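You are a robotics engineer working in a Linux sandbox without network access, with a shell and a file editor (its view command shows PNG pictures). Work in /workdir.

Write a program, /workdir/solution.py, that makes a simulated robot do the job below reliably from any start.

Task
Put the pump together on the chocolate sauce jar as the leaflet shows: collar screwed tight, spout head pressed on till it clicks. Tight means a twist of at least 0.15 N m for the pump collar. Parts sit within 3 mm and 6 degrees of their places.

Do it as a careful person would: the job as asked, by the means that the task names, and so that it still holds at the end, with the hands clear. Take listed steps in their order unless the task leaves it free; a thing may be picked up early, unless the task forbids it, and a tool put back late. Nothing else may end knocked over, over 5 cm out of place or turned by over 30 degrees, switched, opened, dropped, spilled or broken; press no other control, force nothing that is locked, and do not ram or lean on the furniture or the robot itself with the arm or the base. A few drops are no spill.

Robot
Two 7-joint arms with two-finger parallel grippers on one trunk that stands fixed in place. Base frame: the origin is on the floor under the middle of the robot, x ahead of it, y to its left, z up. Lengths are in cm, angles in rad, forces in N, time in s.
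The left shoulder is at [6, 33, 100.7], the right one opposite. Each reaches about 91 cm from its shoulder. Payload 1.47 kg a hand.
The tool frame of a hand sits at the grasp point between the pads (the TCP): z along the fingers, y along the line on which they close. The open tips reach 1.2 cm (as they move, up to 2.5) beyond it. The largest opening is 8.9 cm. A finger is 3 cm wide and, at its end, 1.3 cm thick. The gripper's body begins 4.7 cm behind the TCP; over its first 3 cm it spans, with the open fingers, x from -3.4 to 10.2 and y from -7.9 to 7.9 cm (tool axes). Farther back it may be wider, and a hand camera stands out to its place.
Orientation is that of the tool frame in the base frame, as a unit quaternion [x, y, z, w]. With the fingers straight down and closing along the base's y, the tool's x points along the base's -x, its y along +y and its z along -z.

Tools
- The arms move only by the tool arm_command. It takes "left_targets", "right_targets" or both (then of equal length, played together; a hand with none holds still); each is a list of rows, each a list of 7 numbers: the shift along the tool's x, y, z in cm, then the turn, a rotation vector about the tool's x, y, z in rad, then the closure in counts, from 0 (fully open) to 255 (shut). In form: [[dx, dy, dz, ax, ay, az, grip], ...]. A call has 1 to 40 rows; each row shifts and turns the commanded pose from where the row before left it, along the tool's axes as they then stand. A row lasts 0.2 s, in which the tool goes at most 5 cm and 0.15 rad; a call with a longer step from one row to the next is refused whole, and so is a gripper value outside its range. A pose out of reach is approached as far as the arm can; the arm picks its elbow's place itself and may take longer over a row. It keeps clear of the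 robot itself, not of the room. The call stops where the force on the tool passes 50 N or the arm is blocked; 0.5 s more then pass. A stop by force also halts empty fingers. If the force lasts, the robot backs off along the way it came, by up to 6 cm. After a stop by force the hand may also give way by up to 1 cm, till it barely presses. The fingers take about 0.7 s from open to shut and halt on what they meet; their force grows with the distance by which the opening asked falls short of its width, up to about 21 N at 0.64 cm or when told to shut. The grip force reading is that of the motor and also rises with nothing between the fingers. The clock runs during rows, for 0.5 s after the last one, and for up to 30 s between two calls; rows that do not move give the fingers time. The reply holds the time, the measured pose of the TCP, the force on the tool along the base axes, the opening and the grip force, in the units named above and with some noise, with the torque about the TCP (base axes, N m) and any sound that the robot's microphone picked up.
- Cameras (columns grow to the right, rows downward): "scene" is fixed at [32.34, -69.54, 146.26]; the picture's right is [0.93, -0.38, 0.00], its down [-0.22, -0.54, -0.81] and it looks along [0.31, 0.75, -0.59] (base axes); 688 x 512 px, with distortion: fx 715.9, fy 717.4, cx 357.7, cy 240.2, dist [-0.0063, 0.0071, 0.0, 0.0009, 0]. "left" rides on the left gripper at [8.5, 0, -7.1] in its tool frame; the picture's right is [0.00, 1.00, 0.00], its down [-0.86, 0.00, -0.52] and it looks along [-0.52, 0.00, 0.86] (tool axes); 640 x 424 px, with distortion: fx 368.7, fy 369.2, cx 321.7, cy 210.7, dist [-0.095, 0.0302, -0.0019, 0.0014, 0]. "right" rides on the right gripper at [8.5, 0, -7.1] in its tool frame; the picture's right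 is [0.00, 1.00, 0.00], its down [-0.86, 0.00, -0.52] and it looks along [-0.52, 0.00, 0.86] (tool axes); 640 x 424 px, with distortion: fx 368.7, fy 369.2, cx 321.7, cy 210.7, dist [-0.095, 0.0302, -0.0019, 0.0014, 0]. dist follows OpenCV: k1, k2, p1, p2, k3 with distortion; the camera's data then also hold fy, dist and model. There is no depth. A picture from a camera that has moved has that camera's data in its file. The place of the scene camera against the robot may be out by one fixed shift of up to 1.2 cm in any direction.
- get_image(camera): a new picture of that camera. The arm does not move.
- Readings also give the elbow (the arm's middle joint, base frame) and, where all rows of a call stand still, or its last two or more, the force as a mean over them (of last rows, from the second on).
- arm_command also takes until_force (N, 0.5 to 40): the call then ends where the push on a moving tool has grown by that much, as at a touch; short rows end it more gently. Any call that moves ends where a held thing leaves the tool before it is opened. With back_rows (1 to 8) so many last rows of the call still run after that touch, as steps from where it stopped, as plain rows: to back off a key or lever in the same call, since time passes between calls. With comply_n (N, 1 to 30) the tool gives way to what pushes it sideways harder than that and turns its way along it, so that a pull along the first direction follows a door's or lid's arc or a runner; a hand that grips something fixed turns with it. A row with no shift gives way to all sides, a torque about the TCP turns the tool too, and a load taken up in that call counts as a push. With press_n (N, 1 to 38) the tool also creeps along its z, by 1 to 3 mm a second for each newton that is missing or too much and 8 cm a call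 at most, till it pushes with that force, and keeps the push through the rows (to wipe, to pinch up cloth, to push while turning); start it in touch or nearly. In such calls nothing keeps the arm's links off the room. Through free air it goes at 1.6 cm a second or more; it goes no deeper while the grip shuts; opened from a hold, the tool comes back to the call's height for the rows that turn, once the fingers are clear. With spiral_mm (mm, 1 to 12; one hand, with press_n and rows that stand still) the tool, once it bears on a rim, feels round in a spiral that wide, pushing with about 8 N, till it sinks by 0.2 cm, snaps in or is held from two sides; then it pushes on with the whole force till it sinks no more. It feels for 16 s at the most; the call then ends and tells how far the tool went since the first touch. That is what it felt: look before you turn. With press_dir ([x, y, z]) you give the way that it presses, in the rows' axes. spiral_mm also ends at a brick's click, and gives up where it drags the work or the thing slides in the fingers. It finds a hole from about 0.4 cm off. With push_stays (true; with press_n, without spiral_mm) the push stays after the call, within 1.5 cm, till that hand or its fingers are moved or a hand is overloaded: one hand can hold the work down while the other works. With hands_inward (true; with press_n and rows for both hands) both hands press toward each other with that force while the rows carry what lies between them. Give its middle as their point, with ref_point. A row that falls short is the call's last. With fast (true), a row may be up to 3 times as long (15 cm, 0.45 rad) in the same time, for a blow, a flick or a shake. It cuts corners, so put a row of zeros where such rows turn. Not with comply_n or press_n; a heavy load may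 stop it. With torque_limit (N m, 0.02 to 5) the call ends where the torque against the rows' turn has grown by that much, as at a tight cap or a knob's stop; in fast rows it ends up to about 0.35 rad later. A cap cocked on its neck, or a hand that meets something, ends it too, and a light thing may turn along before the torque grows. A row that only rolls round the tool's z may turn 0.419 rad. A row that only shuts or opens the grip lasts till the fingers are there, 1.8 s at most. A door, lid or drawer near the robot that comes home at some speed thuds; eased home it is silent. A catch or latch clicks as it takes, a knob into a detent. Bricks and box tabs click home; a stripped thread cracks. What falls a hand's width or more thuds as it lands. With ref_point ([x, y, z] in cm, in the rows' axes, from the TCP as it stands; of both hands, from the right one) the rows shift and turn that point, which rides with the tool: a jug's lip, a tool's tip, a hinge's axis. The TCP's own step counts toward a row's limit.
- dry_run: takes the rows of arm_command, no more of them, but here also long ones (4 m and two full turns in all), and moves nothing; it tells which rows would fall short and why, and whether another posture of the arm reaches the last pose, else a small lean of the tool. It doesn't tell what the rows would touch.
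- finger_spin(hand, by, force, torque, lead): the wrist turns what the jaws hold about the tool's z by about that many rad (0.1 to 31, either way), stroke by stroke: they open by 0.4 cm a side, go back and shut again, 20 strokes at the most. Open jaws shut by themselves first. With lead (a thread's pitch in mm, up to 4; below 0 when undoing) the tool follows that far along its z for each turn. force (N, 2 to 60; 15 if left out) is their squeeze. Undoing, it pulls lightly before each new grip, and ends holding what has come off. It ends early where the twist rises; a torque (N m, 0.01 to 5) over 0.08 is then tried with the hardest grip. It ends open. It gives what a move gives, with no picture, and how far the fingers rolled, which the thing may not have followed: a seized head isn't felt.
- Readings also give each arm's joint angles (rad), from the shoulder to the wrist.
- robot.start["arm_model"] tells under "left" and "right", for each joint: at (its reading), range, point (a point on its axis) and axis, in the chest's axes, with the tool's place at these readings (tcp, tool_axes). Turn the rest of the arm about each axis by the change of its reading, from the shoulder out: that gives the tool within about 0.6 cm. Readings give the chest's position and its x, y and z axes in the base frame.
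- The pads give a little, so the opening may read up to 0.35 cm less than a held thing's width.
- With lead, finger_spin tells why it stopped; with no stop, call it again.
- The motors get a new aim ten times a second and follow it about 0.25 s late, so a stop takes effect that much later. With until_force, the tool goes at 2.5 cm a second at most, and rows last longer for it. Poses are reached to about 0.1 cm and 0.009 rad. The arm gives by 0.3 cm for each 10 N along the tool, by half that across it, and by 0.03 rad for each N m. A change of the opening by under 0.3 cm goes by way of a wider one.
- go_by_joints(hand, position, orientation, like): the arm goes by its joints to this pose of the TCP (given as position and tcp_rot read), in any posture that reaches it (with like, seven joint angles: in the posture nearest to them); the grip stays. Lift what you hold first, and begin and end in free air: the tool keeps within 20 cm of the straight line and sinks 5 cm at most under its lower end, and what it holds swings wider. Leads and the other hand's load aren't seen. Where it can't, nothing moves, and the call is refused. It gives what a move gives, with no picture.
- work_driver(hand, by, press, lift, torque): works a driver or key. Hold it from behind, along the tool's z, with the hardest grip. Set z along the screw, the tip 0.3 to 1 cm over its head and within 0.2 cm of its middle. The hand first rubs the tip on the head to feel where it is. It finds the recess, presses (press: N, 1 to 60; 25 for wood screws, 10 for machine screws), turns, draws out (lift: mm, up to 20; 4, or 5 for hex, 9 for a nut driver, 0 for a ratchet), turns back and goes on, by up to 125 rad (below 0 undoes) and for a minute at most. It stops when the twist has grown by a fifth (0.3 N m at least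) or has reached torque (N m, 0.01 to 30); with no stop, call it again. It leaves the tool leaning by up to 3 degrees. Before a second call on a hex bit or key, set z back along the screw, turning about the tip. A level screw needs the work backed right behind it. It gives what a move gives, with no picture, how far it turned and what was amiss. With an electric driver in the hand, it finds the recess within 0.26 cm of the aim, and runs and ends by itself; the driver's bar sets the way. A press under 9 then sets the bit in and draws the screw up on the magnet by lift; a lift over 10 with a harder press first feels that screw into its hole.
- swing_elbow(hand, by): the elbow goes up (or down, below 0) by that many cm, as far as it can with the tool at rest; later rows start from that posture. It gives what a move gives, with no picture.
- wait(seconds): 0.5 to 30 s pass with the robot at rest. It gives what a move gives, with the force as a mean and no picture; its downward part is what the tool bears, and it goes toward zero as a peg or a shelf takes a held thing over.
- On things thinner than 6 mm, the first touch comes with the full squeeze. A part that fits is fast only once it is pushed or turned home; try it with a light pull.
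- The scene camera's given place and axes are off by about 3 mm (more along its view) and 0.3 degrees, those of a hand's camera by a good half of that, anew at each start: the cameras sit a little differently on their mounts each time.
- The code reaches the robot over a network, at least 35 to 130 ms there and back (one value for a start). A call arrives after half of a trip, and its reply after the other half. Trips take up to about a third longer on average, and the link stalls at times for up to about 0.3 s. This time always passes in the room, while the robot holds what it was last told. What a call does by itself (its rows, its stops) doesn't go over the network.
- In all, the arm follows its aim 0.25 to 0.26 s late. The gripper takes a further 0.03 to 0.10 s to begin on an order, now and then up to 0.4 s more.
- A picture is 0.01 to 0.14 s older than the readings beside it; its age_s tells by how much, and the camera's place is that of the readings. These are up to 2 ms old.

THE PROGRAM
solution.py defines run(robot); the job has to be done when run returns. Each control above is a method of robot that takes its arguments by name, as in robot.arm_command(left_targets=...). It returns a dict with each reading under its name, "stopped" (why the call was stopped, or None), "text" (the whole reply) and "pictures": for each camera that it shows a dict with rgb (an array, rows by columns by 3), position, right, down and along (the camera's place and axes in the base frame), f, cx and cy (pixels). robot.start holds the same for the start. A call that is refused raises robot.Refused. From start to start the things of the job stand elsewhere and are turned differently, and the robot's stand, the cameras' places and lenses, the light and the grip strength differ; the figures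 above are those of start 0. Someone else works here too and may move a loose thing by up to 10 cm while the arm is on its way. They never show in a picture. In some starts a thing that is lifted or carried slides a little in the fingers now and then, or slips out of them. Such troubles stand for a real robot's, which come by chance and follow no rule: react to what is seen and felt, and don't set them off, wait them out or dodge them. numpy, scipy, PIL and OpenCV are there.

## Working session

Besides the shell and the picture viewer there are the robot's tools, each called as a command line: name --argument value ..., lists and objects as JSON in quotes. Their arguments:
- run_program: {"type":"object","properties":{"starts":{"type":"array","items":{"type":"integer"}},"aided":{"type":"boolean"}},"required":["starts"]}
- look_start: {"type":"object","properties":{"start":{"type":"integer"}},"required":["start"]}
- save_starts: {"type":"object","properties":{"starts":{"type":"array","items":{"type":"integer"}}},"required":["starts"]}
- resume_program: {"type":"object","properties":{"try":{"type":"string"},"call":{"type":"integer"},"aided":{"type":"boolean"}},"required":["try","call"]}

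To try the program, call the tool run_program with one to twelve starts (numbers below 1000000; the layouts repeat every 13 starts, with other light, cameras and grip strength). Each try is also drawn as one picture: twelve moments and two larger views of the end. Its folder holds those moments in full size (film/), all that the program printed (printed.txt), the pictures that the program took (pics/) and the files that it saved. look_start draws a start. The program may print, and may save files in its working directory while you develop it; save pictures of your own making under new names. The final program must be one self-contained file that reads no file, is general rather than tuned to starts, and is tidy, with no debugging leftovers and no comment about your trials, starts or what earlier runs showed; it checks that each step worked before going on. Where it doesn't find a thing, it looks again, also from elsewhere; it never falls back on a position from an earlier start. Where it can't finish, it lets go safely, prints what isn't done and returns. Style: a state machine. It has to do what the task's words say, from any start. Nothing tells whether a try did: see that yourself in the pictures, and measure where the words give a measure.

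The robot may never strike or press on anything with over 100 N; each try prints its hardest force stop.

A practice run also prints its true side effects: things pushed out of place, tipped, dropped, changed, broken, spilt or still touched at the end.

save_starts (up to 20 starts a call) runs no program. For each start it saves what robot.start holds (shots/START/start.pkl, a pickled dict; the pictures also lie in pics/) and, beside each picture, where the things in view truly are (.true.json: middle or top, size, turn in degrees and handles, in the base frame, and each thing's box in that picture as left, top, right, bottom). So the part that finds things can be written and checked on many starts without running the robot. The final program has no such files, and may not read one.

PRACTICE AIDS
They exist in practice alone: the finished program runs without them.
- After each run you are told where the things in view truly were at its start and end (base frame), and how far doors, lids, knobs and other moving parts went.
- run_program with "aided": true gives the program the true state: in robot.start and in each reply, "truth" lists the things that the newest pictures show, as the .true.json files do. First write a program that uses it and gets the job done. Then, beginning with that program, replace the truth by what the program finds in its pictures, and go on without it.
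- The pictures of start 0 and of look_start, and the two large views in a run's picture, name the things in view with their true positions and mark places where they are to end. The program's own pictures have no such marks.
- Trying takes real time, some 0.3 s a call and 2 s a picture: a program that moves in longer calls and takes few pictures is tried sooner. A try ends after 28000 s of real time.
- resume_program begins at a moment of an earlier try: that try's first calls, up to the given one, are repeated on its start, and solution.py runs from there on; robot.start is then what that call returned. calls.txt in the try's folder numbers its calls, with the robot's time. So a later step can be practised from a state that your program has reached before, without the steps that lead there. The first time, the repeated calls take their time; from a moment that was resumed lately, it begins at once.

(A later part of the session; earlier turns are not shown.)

View /workdir/v/a.png

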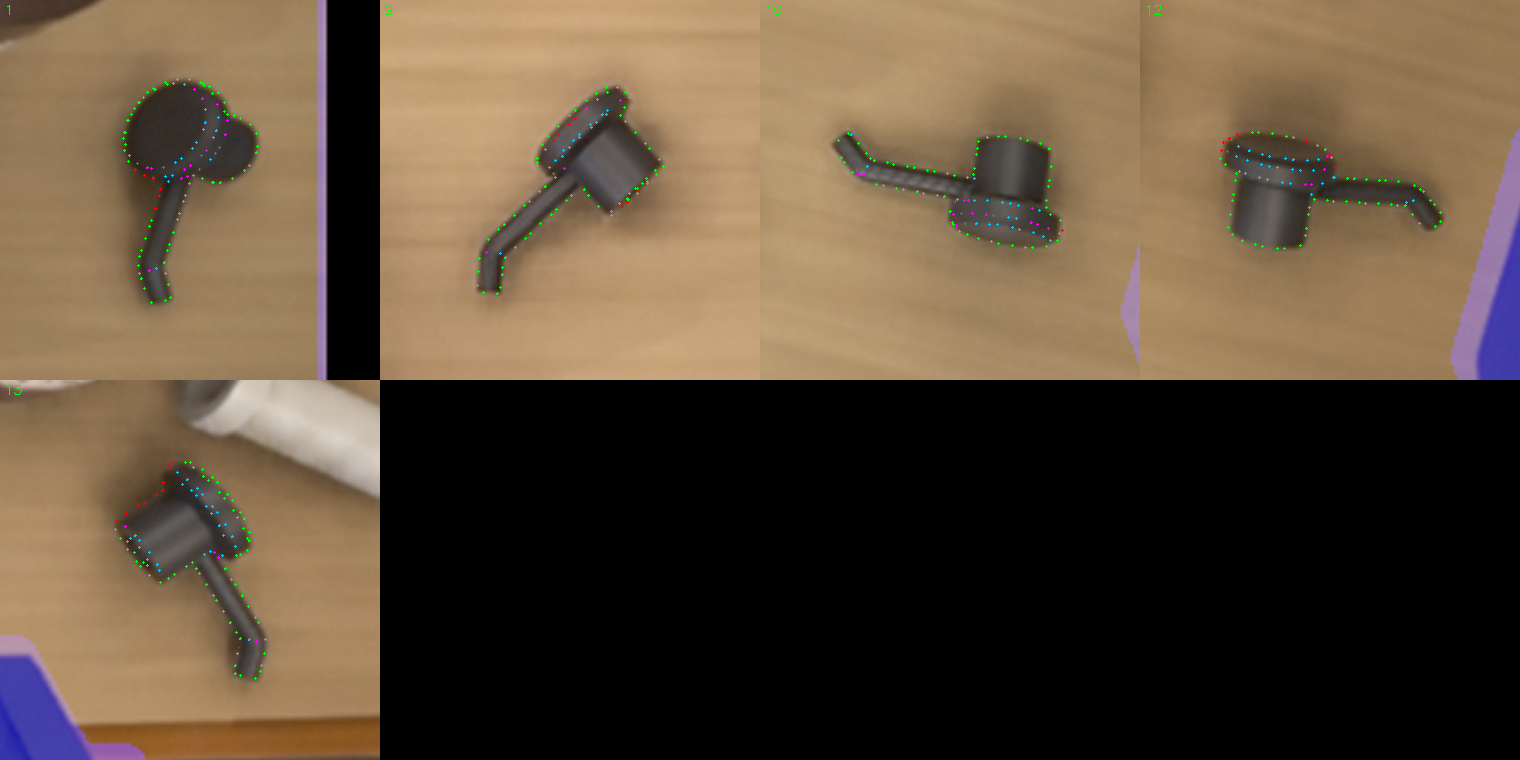

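```bash
cd /workdir && ls && wc -l src/*.py src_027/*.py && cat build.sh && cat src/a_geometry.py src/b_plan.py
```

```text
__pycache__
build.sh
cam.py
crop.py
dev.py
exp_drop.py
ih.py
inject.py
kin.py
kin2.py
lib0.py
lib1.py
lib2.py
mm.py
mock.py
mont.py
p2.py
pics
proto.py
runs
shape.py
shots
slides.py
solution.py
src
src_027
src_old
start0
t1.py
t2.py
t3.py
t4.py
t5.py
t_ik.py
tab.py
truth_eyes.py
v
vt.py
   107 src/a_geometry.py
   387 src/b_plan.py
   129 src/c_parts.py
   218 src/d2_search.py
   291 src/d_vision.py
   500 src/e_job.py
   107 src_027/a_geometry.py
   387 src_027/b_plan.py
   123 src_027/c_parts.py
   175 src_027/d2_search.py
   291 src_027/d_vision.py
   500 src_027/e_job.py
  3215 total
cd /workdir
F="src/a_geometry.py src/b_plan.py src/c_parts.py src/d_vision.py src/d2_search.py src/e_job.py"
if [ "$1" = final ]; then cat $F > solution.py; else cat $F dev.py $1 > solution.py; fi
python3 -m py_compile solution.py; python3 -m pyflakes solution.py 2>/dev/null | head
import enum
import itertools
from collections import Counter
from contextlib import suppress
from dataclasses import dataclass, field, replace
from functools import partial

import cv2
import numpy as np
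from scipy.optimize import least_squares
from scipy.spatial.transform import Rotation

# ---------------------------------------------------------------------------
# Geometry. Lengths are in cm, in the robot's base frame unless stated.
# ---------------------------------------------------------------------------

UP = np.array([0.0, 0.0, 1.0])
HANDS = ("left", "right")


def unit(v):
    return v / np.linalg.norm(v, axis=-1, keepdims=True)


def rotation(vector):
    return Rotation.from_rotvec(vector).as_matrix()


def rotation_vector(matrix):
    return Rotation.from_matrix(matrix).as_rotvec()


def yaw(degrees):
    return rotation(UP * np.radians(degrees))


def heading(v):
    return np.degrees(np.arctan2(v[1], v[0]))


def wrap(degrees):
    return (degrees + 180.0) % 360.0 - 180.0


def tool_axes(azimuth, tilt):
    """Fingers leaning out from straight down by tilt towards azimuth, closing level.

    The hand camera is on top for a positive tilt and underneath for a negative one.
    """
    return yaw(azimuth) @ rotation([0.0, -np.radians(tilt), 0.0]) @ np.diag([1.0, -1.0, -1.0])


class Pose:
    """A place p and axes R (as columns)."""

    def __init__(self, p, R=None):
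        self.p = np.array(p, float)
        self.R = np.eye(3) if R is None else np.array(R, float)

    def __matmul__(self, other):
        return Pose(self.p + self.R @ other.p, self.R @ other.R)

    @property
    def axis(self):
        return self.R[:, 2]

    @property
    def azimuth(self):
        """For a tool that closes level, the heading to which its fingers lean."""
        return heading(self.R[:, 1]) + 90

    def inverse(self):
        return Pose(-self.R.T @ self.p, self.R.T)

    def apply(self, points):
        return np.asarray(points) @ self.R.T + self.p

    def shifted(self, shift):
        return Pose(self.p + shift, self.R)

    def raised(self, height):
        return self.shifted(UP * height)

    def turned(self, R, about):
        return Pose(about + R @ (self.p - about), R @ self.R)

    def is_near(self, other, distance, degrees):
        return (np.linalg.norm(self.p - other.p) < distance
                and np.linalg.norm(rotation_vector(self.R.T @ other.R)) < np.radians(degrees))

    def towards(self, goal, share):
        return Pose(self.p + (goal.p - self.p) * share, self.R @ rotation(rotation_vector(self.R.T @ goal.R) * share))

    def steps_to(self, goal, step, turn):
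        """Even steps to goal, of at most step cm and turn rad each."""
        angle = np.linalg.norm(rotation_vector(self.R.T @ goal.R))
        count = int(np.ceil(max(np.linalg.norm(goal.p - self.p) / step, angle / turn, 1e-6)))
        return [self.towards(goal, k / count) for k in range(1, count + 1)]


def along_path(start, poses, step=3.0, turn=0.14):
    steps = [start]
    for pose in poses:
        steps += steps[-1].steps_to(pose, step, turn)
    return steps[1:]


# ---------------------------------------------------------------------------
# Kinematics and clearance
# ---------------------------------------------------------------------------

FULL_OPENING = 8.89
EASY_POSTURE = np.array([-0.6, 1.05, 1.35, 1.8, -1.6, 0.75, 0.9])
POSTURE_SPREAD = np.array([0.5, 0.3, 0.5, 0.4, 1.6, 0.8, 1.8])
LONGEST_SWING = np.array([0.3, 0.3, 0.3, 0.3, 0.4, 0.3, 0.6])


def tip_reach(opening):
    """How far the finger tips reach beyond the TCP."""
    return float(np.interp(opening, [0.0, 2.2, 4.4, 6.7, 8.9], [2.5, 2.5, 2.35, 1.9, 1.2]))


def hand_spheres(opening):
    """The gripper as spheres (x, y, z, radius) in the tool frame."""
    tip, half = tip_reach(opening), opening / 2
    spheres = [(9.3, 0, -8, 2.4), (6, 0, -11, 1.2), (0, 0, -16, 4.6), (0, 0, -20, 4.2), (0, 0, -24, 4.6)]
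    spheres += [(x, 0, -6.1, 1.6) for x in (-0.6, 2.0)]
    for s in (-1, 1):
        spheres += [(x, s * (half + 0.65), tip - z, 0.65)
                    for x in (-0.85, 0.0, 0.85) for z in (0.7, 1.8, 2.9, 4.0)]
        spheres += [(x, s * (half + 0.3), tip - 0.3, 0.3) for x in (-1.25, 1.25)]
        spheres += [(x, s * (half + 1.5), tip - 5.3, 1.3) for x in (-0.4, 0.4)]
        spheres += [(0, s * 7.2, -5.3, 1.0), (0, s * 7.3, -6.8, 1.1), (0, s * 5.8, -7.8, 1.1)]
        spheres += [(x, s * y, -6.1, 1.6) for x in (-0.6, 2.0) for y in (1.8, 3.6)]
        spheres += [(0.3, s * 1.8, z, 3.5) for z in (-9.5, -12.5)]
        spheres += [(-4.5, s * 0.8, z, 1.6) for z in (-8.8, -10.6)]
    return np.array(spheres, float)


def hand_boxes(opening):
    """The gripper as a camera sees it: boxes (by half sizes) drawn out from one point to another."""
    tip, half = tip_reach(opening), opening / 2
    boxes = [([0.7, 0, -6.5], [0, 0, -13], [3.0, 5.5, 1.6])]
    for s in (-1, 1):
        boxes += [([0, s * (half + 0.4), tip - 0.5], [0, s * (half + 0.4), tip - 3.8], [1.5, 0.4, 0.5]),
                  ([0, s * (half + 1.0), tip - 1.5], [0, s * (half + 1.2), tip - 4.0], [1.1, 0.5, 0.5]),
                  ([0, s * (half + 1.4), tip - 5.0], [0, s * (half + 1.4), tip - 5.5], [1.7, 1.1, 1.0]),
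                  ([0, s * (half + 1.6), tip - 5.5], [0, s * 5.0, -6.0], [1.3, 1.2, 1.0])]
    return [tuple(np.array(part, float) for part in box) for box in boxes]


def stacked(poses):
    return np.array([pose.p for pose in poses]), np.array([pose.R for pose in poses])


def placed(spheres, p, R):
    """Spheres of a moving frame, for many poses (p, R) of that frame."""
    centres = np.einsum("nij,mj->nmi", R, spheres[:, :3]) + p[:, None]
    return np.concatenate([centres, np.broadcast_to(spheres[:, 3:], (*centres.shape[:2], 1))], 2)


class Obstacles:
    """The board as a floor, the far side of the table as a wall, and cylinders."""

    def __init__(self, floor, wall, cylinders):
        self.floor, self.wall = floor, wall
        self.cylinders = cylinders

    def gap_to_things(self, spheres):
        centres, gap = spheres[..., :3], self.wall - spheres[..., 0]
        for foot, top, radius in self.cylinders:
            length = np.linalg.norm(top - foot)
            offset = centres - (foot + top) / 2
            height = offset @ ((top - foot) / length)
            out = np.sqrt(np.maximum((offset ** 2).sum(-1) - height ** 2, 0.0)) - radius
            over = np.abs(height) - length / 2
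            gap = np.minimum(gap, np.hypot(np.maximum(out, 0), np.maximum(over, 0))
                             + np.minimum(np.maximum(out, over), 0))
        return (gap - spheres[..., 3]).min(-1)

    def gap_to_floor(self, spheres):
        return (spheres[..., 2] - spheres[..., 3]).min(-1) - self.floor

    def gap(self, spheres):
        return np.minimum(self.gap_to_things(spheres), self.gap_to_floor(spheres))


class Kinematics:
    """One arm's model. Joint angles q come in batches, one posture to a row."""

    def __init__(self, start, hand):
        model, chest = start["arm_model"][hand], np.array(start["chest position"])
        self.side = 1 if hand == "left" else -1
        self.at = np.array(model["at"])
        self.low, self.high = np.array(model["range"]).T
        self.points = np.array(model["point"]) + chest
        self.axes = unit(np.array(model["axis"]))
        self.cross = np.array([np.cross(np.eye(3), axis) for axis in self.axes])
        self.tool = Pose(np.array(model["tcp"]) + chest, np.array(model["tool_axes"]).T)
        self.shoulder = self.points[0]
        spread = np.random.default_rng(0).normal(size=(48, 7)) * POSTURE_SPREAD
        spread[:6] = 0
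        spread[:6, 6] = np.tile([0.0, -2.0, -3.4], 2)
        spread[3:6, 4:6] = 1.6, -1.6
        self.seeds = np.clip(EASY_POSTURE + spread, self.low, self.high)

    def forward(self, q):
        """The TCP's place and axes, and a point on each joint's axis with that axis."""
        R, shift = np.tile(np.eye(3), (len(q), 1, 1)), np.zeros((len(q), 3))
        points, axes = np.empty((2, len(q), 7, 3))
        angle = (q - self.at)[..., None, None]
        for i, K in enumerate(self.cross):
            points[:, i], axes[:, i] = R @ self.points[i] + shift, R @ self.axes[i]
            R = R @ (np.eye(3) + np.sin(angle[:, i]) * K + (1 - np.cos(angle[:, i])) * (K @ K))
            shift = points[:, i] - R @ self.points[i]
        return R @ self.tool.p + shift, R @ self.tool.R, points, axes

    @staticmethod
    def jacobian(p, points, axes):
        return np.concatenate([np.cross(axes, p[:, None] - points) / 30, axes], 2).transpose(0, 2, 1)

    def solve(self, pose, q, rounds):
        """Least-motion steps from q to the pose, as the arm makes them; also who got there."""
        for _ in range(rounds + 1):
            p, R, points, axes = self.forward(q)
            error = np.c_[(pose.p - p) / 30, rotation_vector(pose.R @ R.transpose(0, 2, 1))]
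            J = self.jacobian(p, points, axes)
            JT = J.transpose(0, 2, 1)
            step = (JT @ np.linalg.solve(J @ JT + 5e-4 * np.eye(6), error[..., None]))[..., 0]
            step *= np.minimum(1, 0.4 / (np.abs(step).max(1, keepdims=True) + 1e-9))
            q = np.clip(q + step, self.low, self.high)
        return q, np.abs(error).max(1) < 3e-3

    def solve_place(self, places, q):
        """The postures nearest to q that put the TCP at these places, however it is turned."""
        for _ in range(12):
            p, _, points, axes = self.forward(q)
            J = self.jacobian(p, points, axes)[:, :3]
            JT = J.transpose(0, 2, 1)
            step = (JT @ np.linalg.solve(J @ JT + 0.02 * np.eye(3), (places - p)[..., None] / 30))[..., 0]
            q = np.clip(q + step, self.low + 0.05, self.high - 0.05)
        return q

    def strain(self, q):
        """0 for an easy posture, more near a joint's end or a singular one, infinite at them."""
        p, _, points, axes = self.forward(q)
        agility = np.linalg.svd(self.jacobian(p, points, axes), compute_uv=False)[:, -1]
        margin = np.minimum(q - self.low, self.high - q).min(1)
        margin = np.minimum(margin, np.minimum(2.95 - q[:, 3], 2.4 - q[:, 5]))
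        elbow = points[:, 3] - self.shoulder
        reach = unit(points[:, 5] - self.shoulder)
        outward = unit(np.cross(UP, reach))
        swivel = np.arctan2(self.side * (elbow * outward).sum(1), (elbow * np.cross(reach, outward)).sum(1))
        strain = (np.maximum(0, 1 - agility / 0.22) * 2 + np.maximum(0, 1 - margin / 0.6) * 1.5
                  + np.maximum(0, np.abs(swivel - 0.8) - 0.4))
        return np.where((agility < 0.045) | (margin < 0.1), np.inf, strain)

    def follow(self, q, poses):
        """The postures along the poses, and the worst strain up to each."""
        postures, strains, worst = [], [], np.zeros(len(q))
        for pose in poses:
            q, there = self.solve(pose, q, 3)
            worst = np.maximum(worst, np.where(there, self.strain(q), np.inf))
            postures.append(q)
            strains.append(worst)
        return np.array(postures), np.array(strains)

    def link_spheres(self, q):
        points = self.forward(q)[2]
        shoulder, elbow, wrist, flange = points[:, 0], points[:, 3], points[:, 5], points[:, 6]
        centres = [shoulder, (shoulder + elbow) / 2, elbow, (2 * elbow + wrist) / 3,
                   (elbow + 2 * wrist) / 3, wrist, flange]
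        radii = np.broadcast_to([[8.0], [9.0], [9.5], [9.0], [8.0], [7.5], [4.5]], (len(q), 7, 1))
        return np.concatenate([np.stack(centres, 1), radii], 2)


class Dropped(Exception):
    """What a hand held has left its fingers."""


class Blocked(Exception):
    """A move that should have been free was stopped or refused."""


@dataclass
class Load:
    part: "Thing"
    held: Pose  # the part in the tool frame
    width: float
    taken_at: Pose  # the tool when it took the part


class Arm:
    """One arm: its readings, its moves, and routes that keep it clear of the table's things."""

    def __init__(self, robot, hand, readings):
        self.robot, self.hand, self.readings = robot, hand, readings
        self.model = Kinematics(robot.start, hand)
        self.side = self.model.side
        self.aim = self.pose
        self.closure = 0
        self.load = None
        self.mount_error = np.zeros(6)
        self.other = None

    def reading(self, name):
        return np.array(self.readings[f"{self.hand}_{name}"], float)

    @property
    def pose(self):
        return Pose(self.reading("position"), Rotation.from_quat(self.reading("tcp_rot")).as_matrix())

    @property
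    def q(self):
        return self.reading("joint angles")

    @property
    def opening(self):
        return float(self.reading("width"))

    def grips(self, width):
        return abs(self.opening - width) < 0.45 and self.reading("gripper_force") > 5

    def call(self, control, aim, may_stop=False, **arguments):
        """Run a control that should leave the tool at aim, and check what became of it."""
        try:
            reply = control(**arguments)
        except self.robot.Refused as refusal:
            raise Blocked(str(refusal)) from refusal
        self.readings.update(reply)
        arrived = not reply["stopped"] and "press_n" not in arguments and self.pose.is_near(aim, 0.4, 2)
        self.aim = aim if arrived else self.pose
        for arm in (self, self.other):
            if arm.load and not arm.grips(arm.load.width):
                arm.load = None
                raise Dropped
        if reply["stopped"] and not may_stop:
            raise Blocked(reply["stopped"])
        return reply

    def move(self, *poses, step=3.0, turn=0.14, still=0, **options):
        """Straight moves through the poses, then still rows. Returns the last reply."""
        steps = [self.aim] + along_path(self.aim, poses, step, turn)
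        steps += steps[-1:] * still
        changes = [a.inverse() @ b for a, b in zip(steps, steps[1:])]
        rows = [[*change.p.tolist(), *rotation_vector(change.R).tolist(), self.closure] for change in changes]
        for first in range(0, len(rows), 40):
            reply = self.call(self.robot.arm_command, steps[:first + 41][-1], bool(options),
                              **{f"{self.hand}_targets": rows[first:first + 40]}, **options)
            if reply["stopped"]:
                break
        return reply

    def reach(self, pose, tolerance=0.4):
        """Move to a pose in free air, and make up for what the arm falls short of it."""
        self.move(pose, still=1)
        self.settle(pose, tolerance)

    def settle(self, pose, tolerance):
        for _ in range(3):
            if self.pose.is_near(pose, tolerance, 0.9):
                break
            self.aim = self.pose
            self.move(pose, still=1)

    def grip(self, opening):
        closure = int(np.clip(round(255 * (1 - opening / FULL_OPENING)), 0, 255))
        if closure != self.closure:
            self.closure = closure
            self.move(still=1)

    def let_go(self, lift=4.0):
        self.load = None
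        self.grip(self.opening + 2.0)
        self.reach(self.pose.raised(lift))

    def look(self):
        return View(self, self.robot.get_image(camera=self.hand)["pictures"][self.hand])

    def spheres(self, q):
        p, R, _, _ = self.model.forward(q)
        hand = hand_spheres(self.opening)
        if self.load:
            hand = np.r_[hand, self.load.part.spheres(self.load.held)]
        return np.concatenate([placed(hand, p, R), self.model.link_spheres(q)], 1)

    def gap_to_other(self, spheres):
        other = self.other.spheres(self.other.q[None])[0]
        mine, other = spheres[:, spheres[0, :, 3] > 1.05], other[other[:, 3] > 1.05]
        distance = np.linalg.norm(mine[:, :, None, :3] - other[:, :3], axis=-1)
        return (distance - mine[:, :, None, 3] - other[:, 3]).min((1, 2))

    def strains(self, poses):
        """For each pose, the strain of the easiest posture that reaches it."""
        seeds = self.model.seeds[:10]
        many = Pose(*(np.repeat(a, len(seeds), 0) for a in stacked(poses)))
        q, there = self.model.solve(many, np.tile(seeds, (len(poses), 1)), 22)
        return np.where(there, self.model.strain(q), np.inf).reshape(len(poses), -1).min(1)

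    def posture_for(self, poses, obstacles):
        """The best posture in which to begin a run through the poses, and its strain."""
        model = self.model
        q, there = model.solve(poses[-1], np.r_[model.seeds, self.q[None]], 30)
        q = q[there & np.isfinite(model.strain(q))]
        if not len(q):
            return None, np.inf
        postures, strains = model.follow(q, [poses[-1]] + along_path(poses[-1], poses[-2::-1], 4.0))
        links = model.link_spheres(postures.reshape(-1, 7))
        gap = obstacles.gap(links).reshape(len(postures), -1).min(0)
        gap = np.minimum(gap, self.gap_to_other(self.spheres(postures[-1])))
        cost = (strains[-1] + 0.06 * np.abs(postures[-1] - self.q).sum(1)
                + 0.04 * np.abs(postures[-1] - EASY_POSTURE).sum(1) + np.where(gap < 1.0, np.inf, 0))
        best = cost.argmin()
        return (postures[-1, best], strains[-1, best]) if np.isfinite(cost[best]) else (None, np.inf)

    def column(self, pose, q, obstacles):
        """Poses with postures, up from this one in steps, drawn in where the reach ends."""
        column = [(pose, q)]
        inward = unit((self.model.shoulder - pose.p) * [1, 1, 0])
        least = min(1.0, obstacles.gap_to_things(self.spheres(q[None]))[0] - 0.3)
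        while pose.p[2] < obstacles.floor + 34:
            for pull in (0.0, 2.5, 6.0):
                higher = pose.shifted(UP * 4 + inward * pull)
                postures, strains = self.model.follow(q[None], along_path(pose, [higher], 2.0))
                if (strains[-1, 0] < 2.2 or pull > 5 and np.isfinite(strains[-1, 0])) \
                        and obstacles.gap_to_things(self.spheres(postures[:, 0])).min() > least:
                    break
            else:
                break
            pose, q = higher, postures[-1, 0]
            column.append((pose, q))
        return column

    def is_clear(self, q, obstacles):
        spheres = self.spheres(q)
        return obstacles.gap(spheres).min() > 2.0 and self.gap_to_other(spheres).min() > 2.0

    def swing_is_clear(self, q0, q1, obstacles):
        q = np.linspace(q0, q1, 3 + int(np.abs(q1 - q0).max() / 0.1))
        p = self.model.forward(q)[0]
        return (np.linalg.norm(p - np.linspace(p[0], p[-1], len(p)), axis=1).max() < 10
                and p[:, 2].min() > min(p[0, 2], p[-1, 2]) - 3.5 and self.is_clear(q, obstacles))

    def swings_between(self, q0, q1, obstacles):
        """Postures that lead from q0 to q1 by short straight swings of the joints, or None."""
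        ends = self.model.forward(np.array([q0, q1]))[0]
        count = 2 + int(np.abs((q1 - q0) / LONGEST_SWING).max())
        direct = np.linspace(q0, q1, count)
        for chain in (self.model.solve_place(np.linspace(*ends, count), direct), direct):
            if all(self.swing_is_clear(a, b, obstacles) for a, b in zip(chain, chain[1:])):
                return chain[1:]
        return None

    def swing(self, q, pose=None):
        if pose is None:
            p, R, _, _ = self.model.forward(q[None])
            pose = Pose(p[0], R[0])
        self.call(self.robot.go_by_joints, pose, hand=self.hand, position=pose.p.tolist(),
                  orientation=Rotation.from_matrix(pose.R).as_quat().tolist(), like=q.tolist())

    def travel(self, poses, obstacles):
        """Go up, across and down to the first pose, in a posture that suits all the poses."""
        model = self.model
        q, strain = self.posture_for(poses, obstacles)
        if q is None:
            return False
        outs, ins = self.column(self.aim, self.q, obstacles), self.column(poses[0], q, obstacles)
        by_joints = None
        for height in np.arange(min(self.aim.p[2], poses[0].p[2]), obstacles.floor + 42, 4.0):
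            rise, fall = ([c for c in column if c is column[0] or c[0].p[2] < height + 2]
                          for column in (outs, ins))
            up, down = [p for p, _ in rise[1:]], [p for p, _ in fall[::-1]]
            across = along_path(rise[-1][0], down[:1])
            postures, strains = model.follow(rise[-1][1][None], across + along_path(down[0], down[1:] + poses[1:]))
            if strains[-1, 0] < strain + 0.4 and self.is_clear(postures[:len(across), 0], obstacles):
                self.move(*up, *down, still=1)
                return self.pose.is_near(poses[0], 2, 6)
            if by_joints is None:
                stops = self.swings_between(rise[-1][1], fall[-1][1], obstacles)
                by_joints = None if stops is None else (up, stops, down)
            else:
                break
        if by_joints is None:
            return False
        up, stops, down = by_joints
        if up:
            self.move(*up)
        for stop in stops[:-1]:
            self.swing(stop)
        self.swing(stops[-1], down[0])
        self.move(*down[1:], still=1)
        return self.pose.is_near(poses[0], 2, 6)
```

```bash
cd /workdir && cat src/c_parts.py
```

```text
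# ---------------------------------------------------------------------------
# The things of the job. A thing's frame sits at the middle of its lower end, with z up
# as it is fitted; x points along the spout, or to the middle of the jar's label.
# ---------------------------------------------------------------------------


def turned_profile(*profile):
    """Cones (foot, top, foot radius, top radius) for a profile of (height, radius) pairs."""
    return [(UP * h0, UP * h1, r0, r1) for (h0, r0), (h1, r1) in zip(profile, profile[1:]) if h1 > h0]


@dataclass(frozen=True)
class Hold:
    """A place to hold a part: where the fingers cross its axis, its width there, and a cost."""
    height: float
    width: float
    cost: float = 0.0


@dataclass(eq=False)
class Thing:
    name: str
    colour: str
    cones: list
    bores: list = field(default_factory=list)  # (height, radius) of the holes in its end faces
    rests: list = field(default_factory=list)  # (tip, roll) in degrees for the ways it can rest on the board
    holds: list = field(default_factory=list)
    tilt: float = 45.0  # the fingers' best tilt for fitting it
    entry: float = 0.0  # height of its origin over the jar's foot where it first meets the pump,
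    release: float = 0.0  # below which the hand may let it go,
    seat: float = 0.0  # and once it is fitted

    @property
    def length(self):
        return max(top[2] for _, top, _, _ in self.cones)

    @property
    def middle(self):
        return UP * self.length / 2

    def looks_round(self, pose):
        """Whether turning it about the vertical would change nothing."""
        return abs(pose.axis[2]) > 0.99 and all(top[0] == 0 for _, top, _, _ in self.cones)

    def cones_at(self, pose):
        return [(pose.apply(foot), pose.apply(top), r0, r1) for foot, top, r0, r1 in self.cones]

    def spheres(self, pose):
        return np.array([[*(foot + (top - foot) * s), radius]
                         for foot, top, radius in cylinders_of({self: pose})
                         for s in np.linspace(0, 1, 2 + int(np.linalg.norm(top - foot) / 2.5))])

    def lowest(self, pose):
        return min(end[2] - radius * np.linalg.norm(unit(top - foot)[:2])
                   for foot, top, r0, r1 in self.cones_at(pose) for end, radius in ((foot, r0), (top, r1)))

    def resting(self, tip, roll):
        """Its pose when rolled about its axis and tipped over towards x, resting on the origin."""
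        R = rotation([0.0, np.radians(tip), 0.0]) @ yaw(roll)
        pose = Pose(-R @ self.middle, R)
        return pose.raised(-self.lowest(pose))

    def line_of(self, hold):
        """Points on the stretches of its axis where it is as wide as the hold."""
        return np.concatenate([np.linspace(foot, top, 30) for foot, top, r0, r1 in self.cones
                               if max(abs(2 * r0 - hold.width), abs(2 * r1 - hold.width)) < 0.15])

    def right_way_up(self, held):
        """A part's pose in the tool frame; the spring has no top, so either end will do."""
        if self is SPRING and held.axis[0] < held.axis[2]:
            return held @ Pose(UP * self.length, np.diag([-1.0, 1.0, -1.0]))
        return held


def cones_of(poses, *without):
    return [cone for thing, pose in poses.items() if thing not in without for cone in thing.cones_at(pose)]


def cylinders_of(poses, *without):
    return [(foot, top, max(r0, r1)) for foot, top, r0, r1 in cones_of(poses, *without)]


JAR_RADIUS = 5.58
JAR_SHOULDER = 11.62
LABEL_HEIGHTS = (3.4, 9.0)
LABEL_HALF_ANGLE = 78
NECK_TOP = 13.9
FLANGE_TOP = 14.9
BORE_RADIUS = 1.05
THREAD_PITCH = 0.3
THREAD_LENGTH = 0.9
SPOUT = [(np.array([1.0, 0, 1.75]), np.array([5.0, 0, 1.75]), 0.4, 0.4),
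         (np.array([5.0, 0, 1.75]), np.array([6.0, 0, 0.85]), 0.4, 0.4)]
STANDS = ((3.4, 1.67, 0.69), (1.2, 1.55, 1.0), (1.35, 0.5, 0.0))  # height, radius and bore of the board's fittings

JAR = Thing(
    "jar", "any",
    turned_profile((0, JAR_RADIUS), (JAR_SHOULDER, JAR_RADIUS), (12.45, 4.8), (12.45, 1.77), (NECK_TOP, 1.77)))
BARREL = Thing(
    "barrel", "white",
    turned_profile((0, 0.5), (0.3, 0.67), (3.6, 0.67), (4.85, 1.4), (11.2, 1.4), (11.2, 1.8), (12.3, 1.8)),
    bores=[(12.3, 1.32)], rests=[(87, 0), (180, 0)],
    holds=[Hold(9.4, 2.8), Hold(8.6, 2.8, 0.3), Hold(12.0, 3.55, 0.5), Hold(6.0, 2.8, 0.2), Hold(1.8, 1.34, 1.0)],
    tilt=90, entry=NECK_TOP, release=7.6, seat=2.6)
SPRING = Thing(
    "spring", "metal", turned_profile((0, 0.88), (3.85, 0.88)),
    rests=[(0, 0), (90, 0)],
    holds=[Hold(4.4, 1.77), Hold(3.6, 1.77, 0.2), Hold(1.9, 1.77), Hold(0.25, 1.77, 0.2)],
    entry=FLANGE_TOP, release=14.2, seat=7.9)
PLUNGER = Thing(
    "plunger", "red",
    turned_profile((0, 0.8), (0.25, 1.0), (1.25, 1.0), (1.25, 0.575), (8.3, 0.575), (8.5, 0.5)),
    rests=[(0, 0), (93, 0)],
    holds=[Hold(7.6, 1.13), Hold(5.5, 1.13, 0.2), Hold(3.2, 1.13, 0.3), Hold(0.3, 2.0, 0.3)],
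    entry=FLANGE_TOP, release=13.0, seat=11.9)
COLLAR = Thing(
    "collar", "dark", turned_profile((0, 2.39), (2.9, 2.33)),
    bores=[(2.9, 0.645), (0, 1.95)], rests=[(0, 0), (90, 0), (180, 0)],
    holds=[Hold(3.25, 4.75), Hold(2.0, 4.75, 0.3), Hold(0.5, 4.75)],
    entry=20.4, release=13.6, seat=12.55)
HEAD = Thing(
    "spout head", "dark",
    turned_profile((0, 1.28), (2.4, 1.28), (2.4, 1.9), (2.85, 1.9), (3.1, 1.62)) + SPOUT,
    bores=[(0, 0.6)], rests=[(0, 0), (75.5, 79.5), (75.5, -79.5), (180, 0)],
    holds=[Hold(3.3, 3.75), Hold(3.8, 3.75, 0.3), Hold(2.0, 3.75, 0.3), Hold(0.0, 2.56, 0.3)],
    entry=20.4, release=19.0, seat=19.15)
PARTS = (BARREL, SPRING, PLUNGER, COLLAR, HEAD)
```

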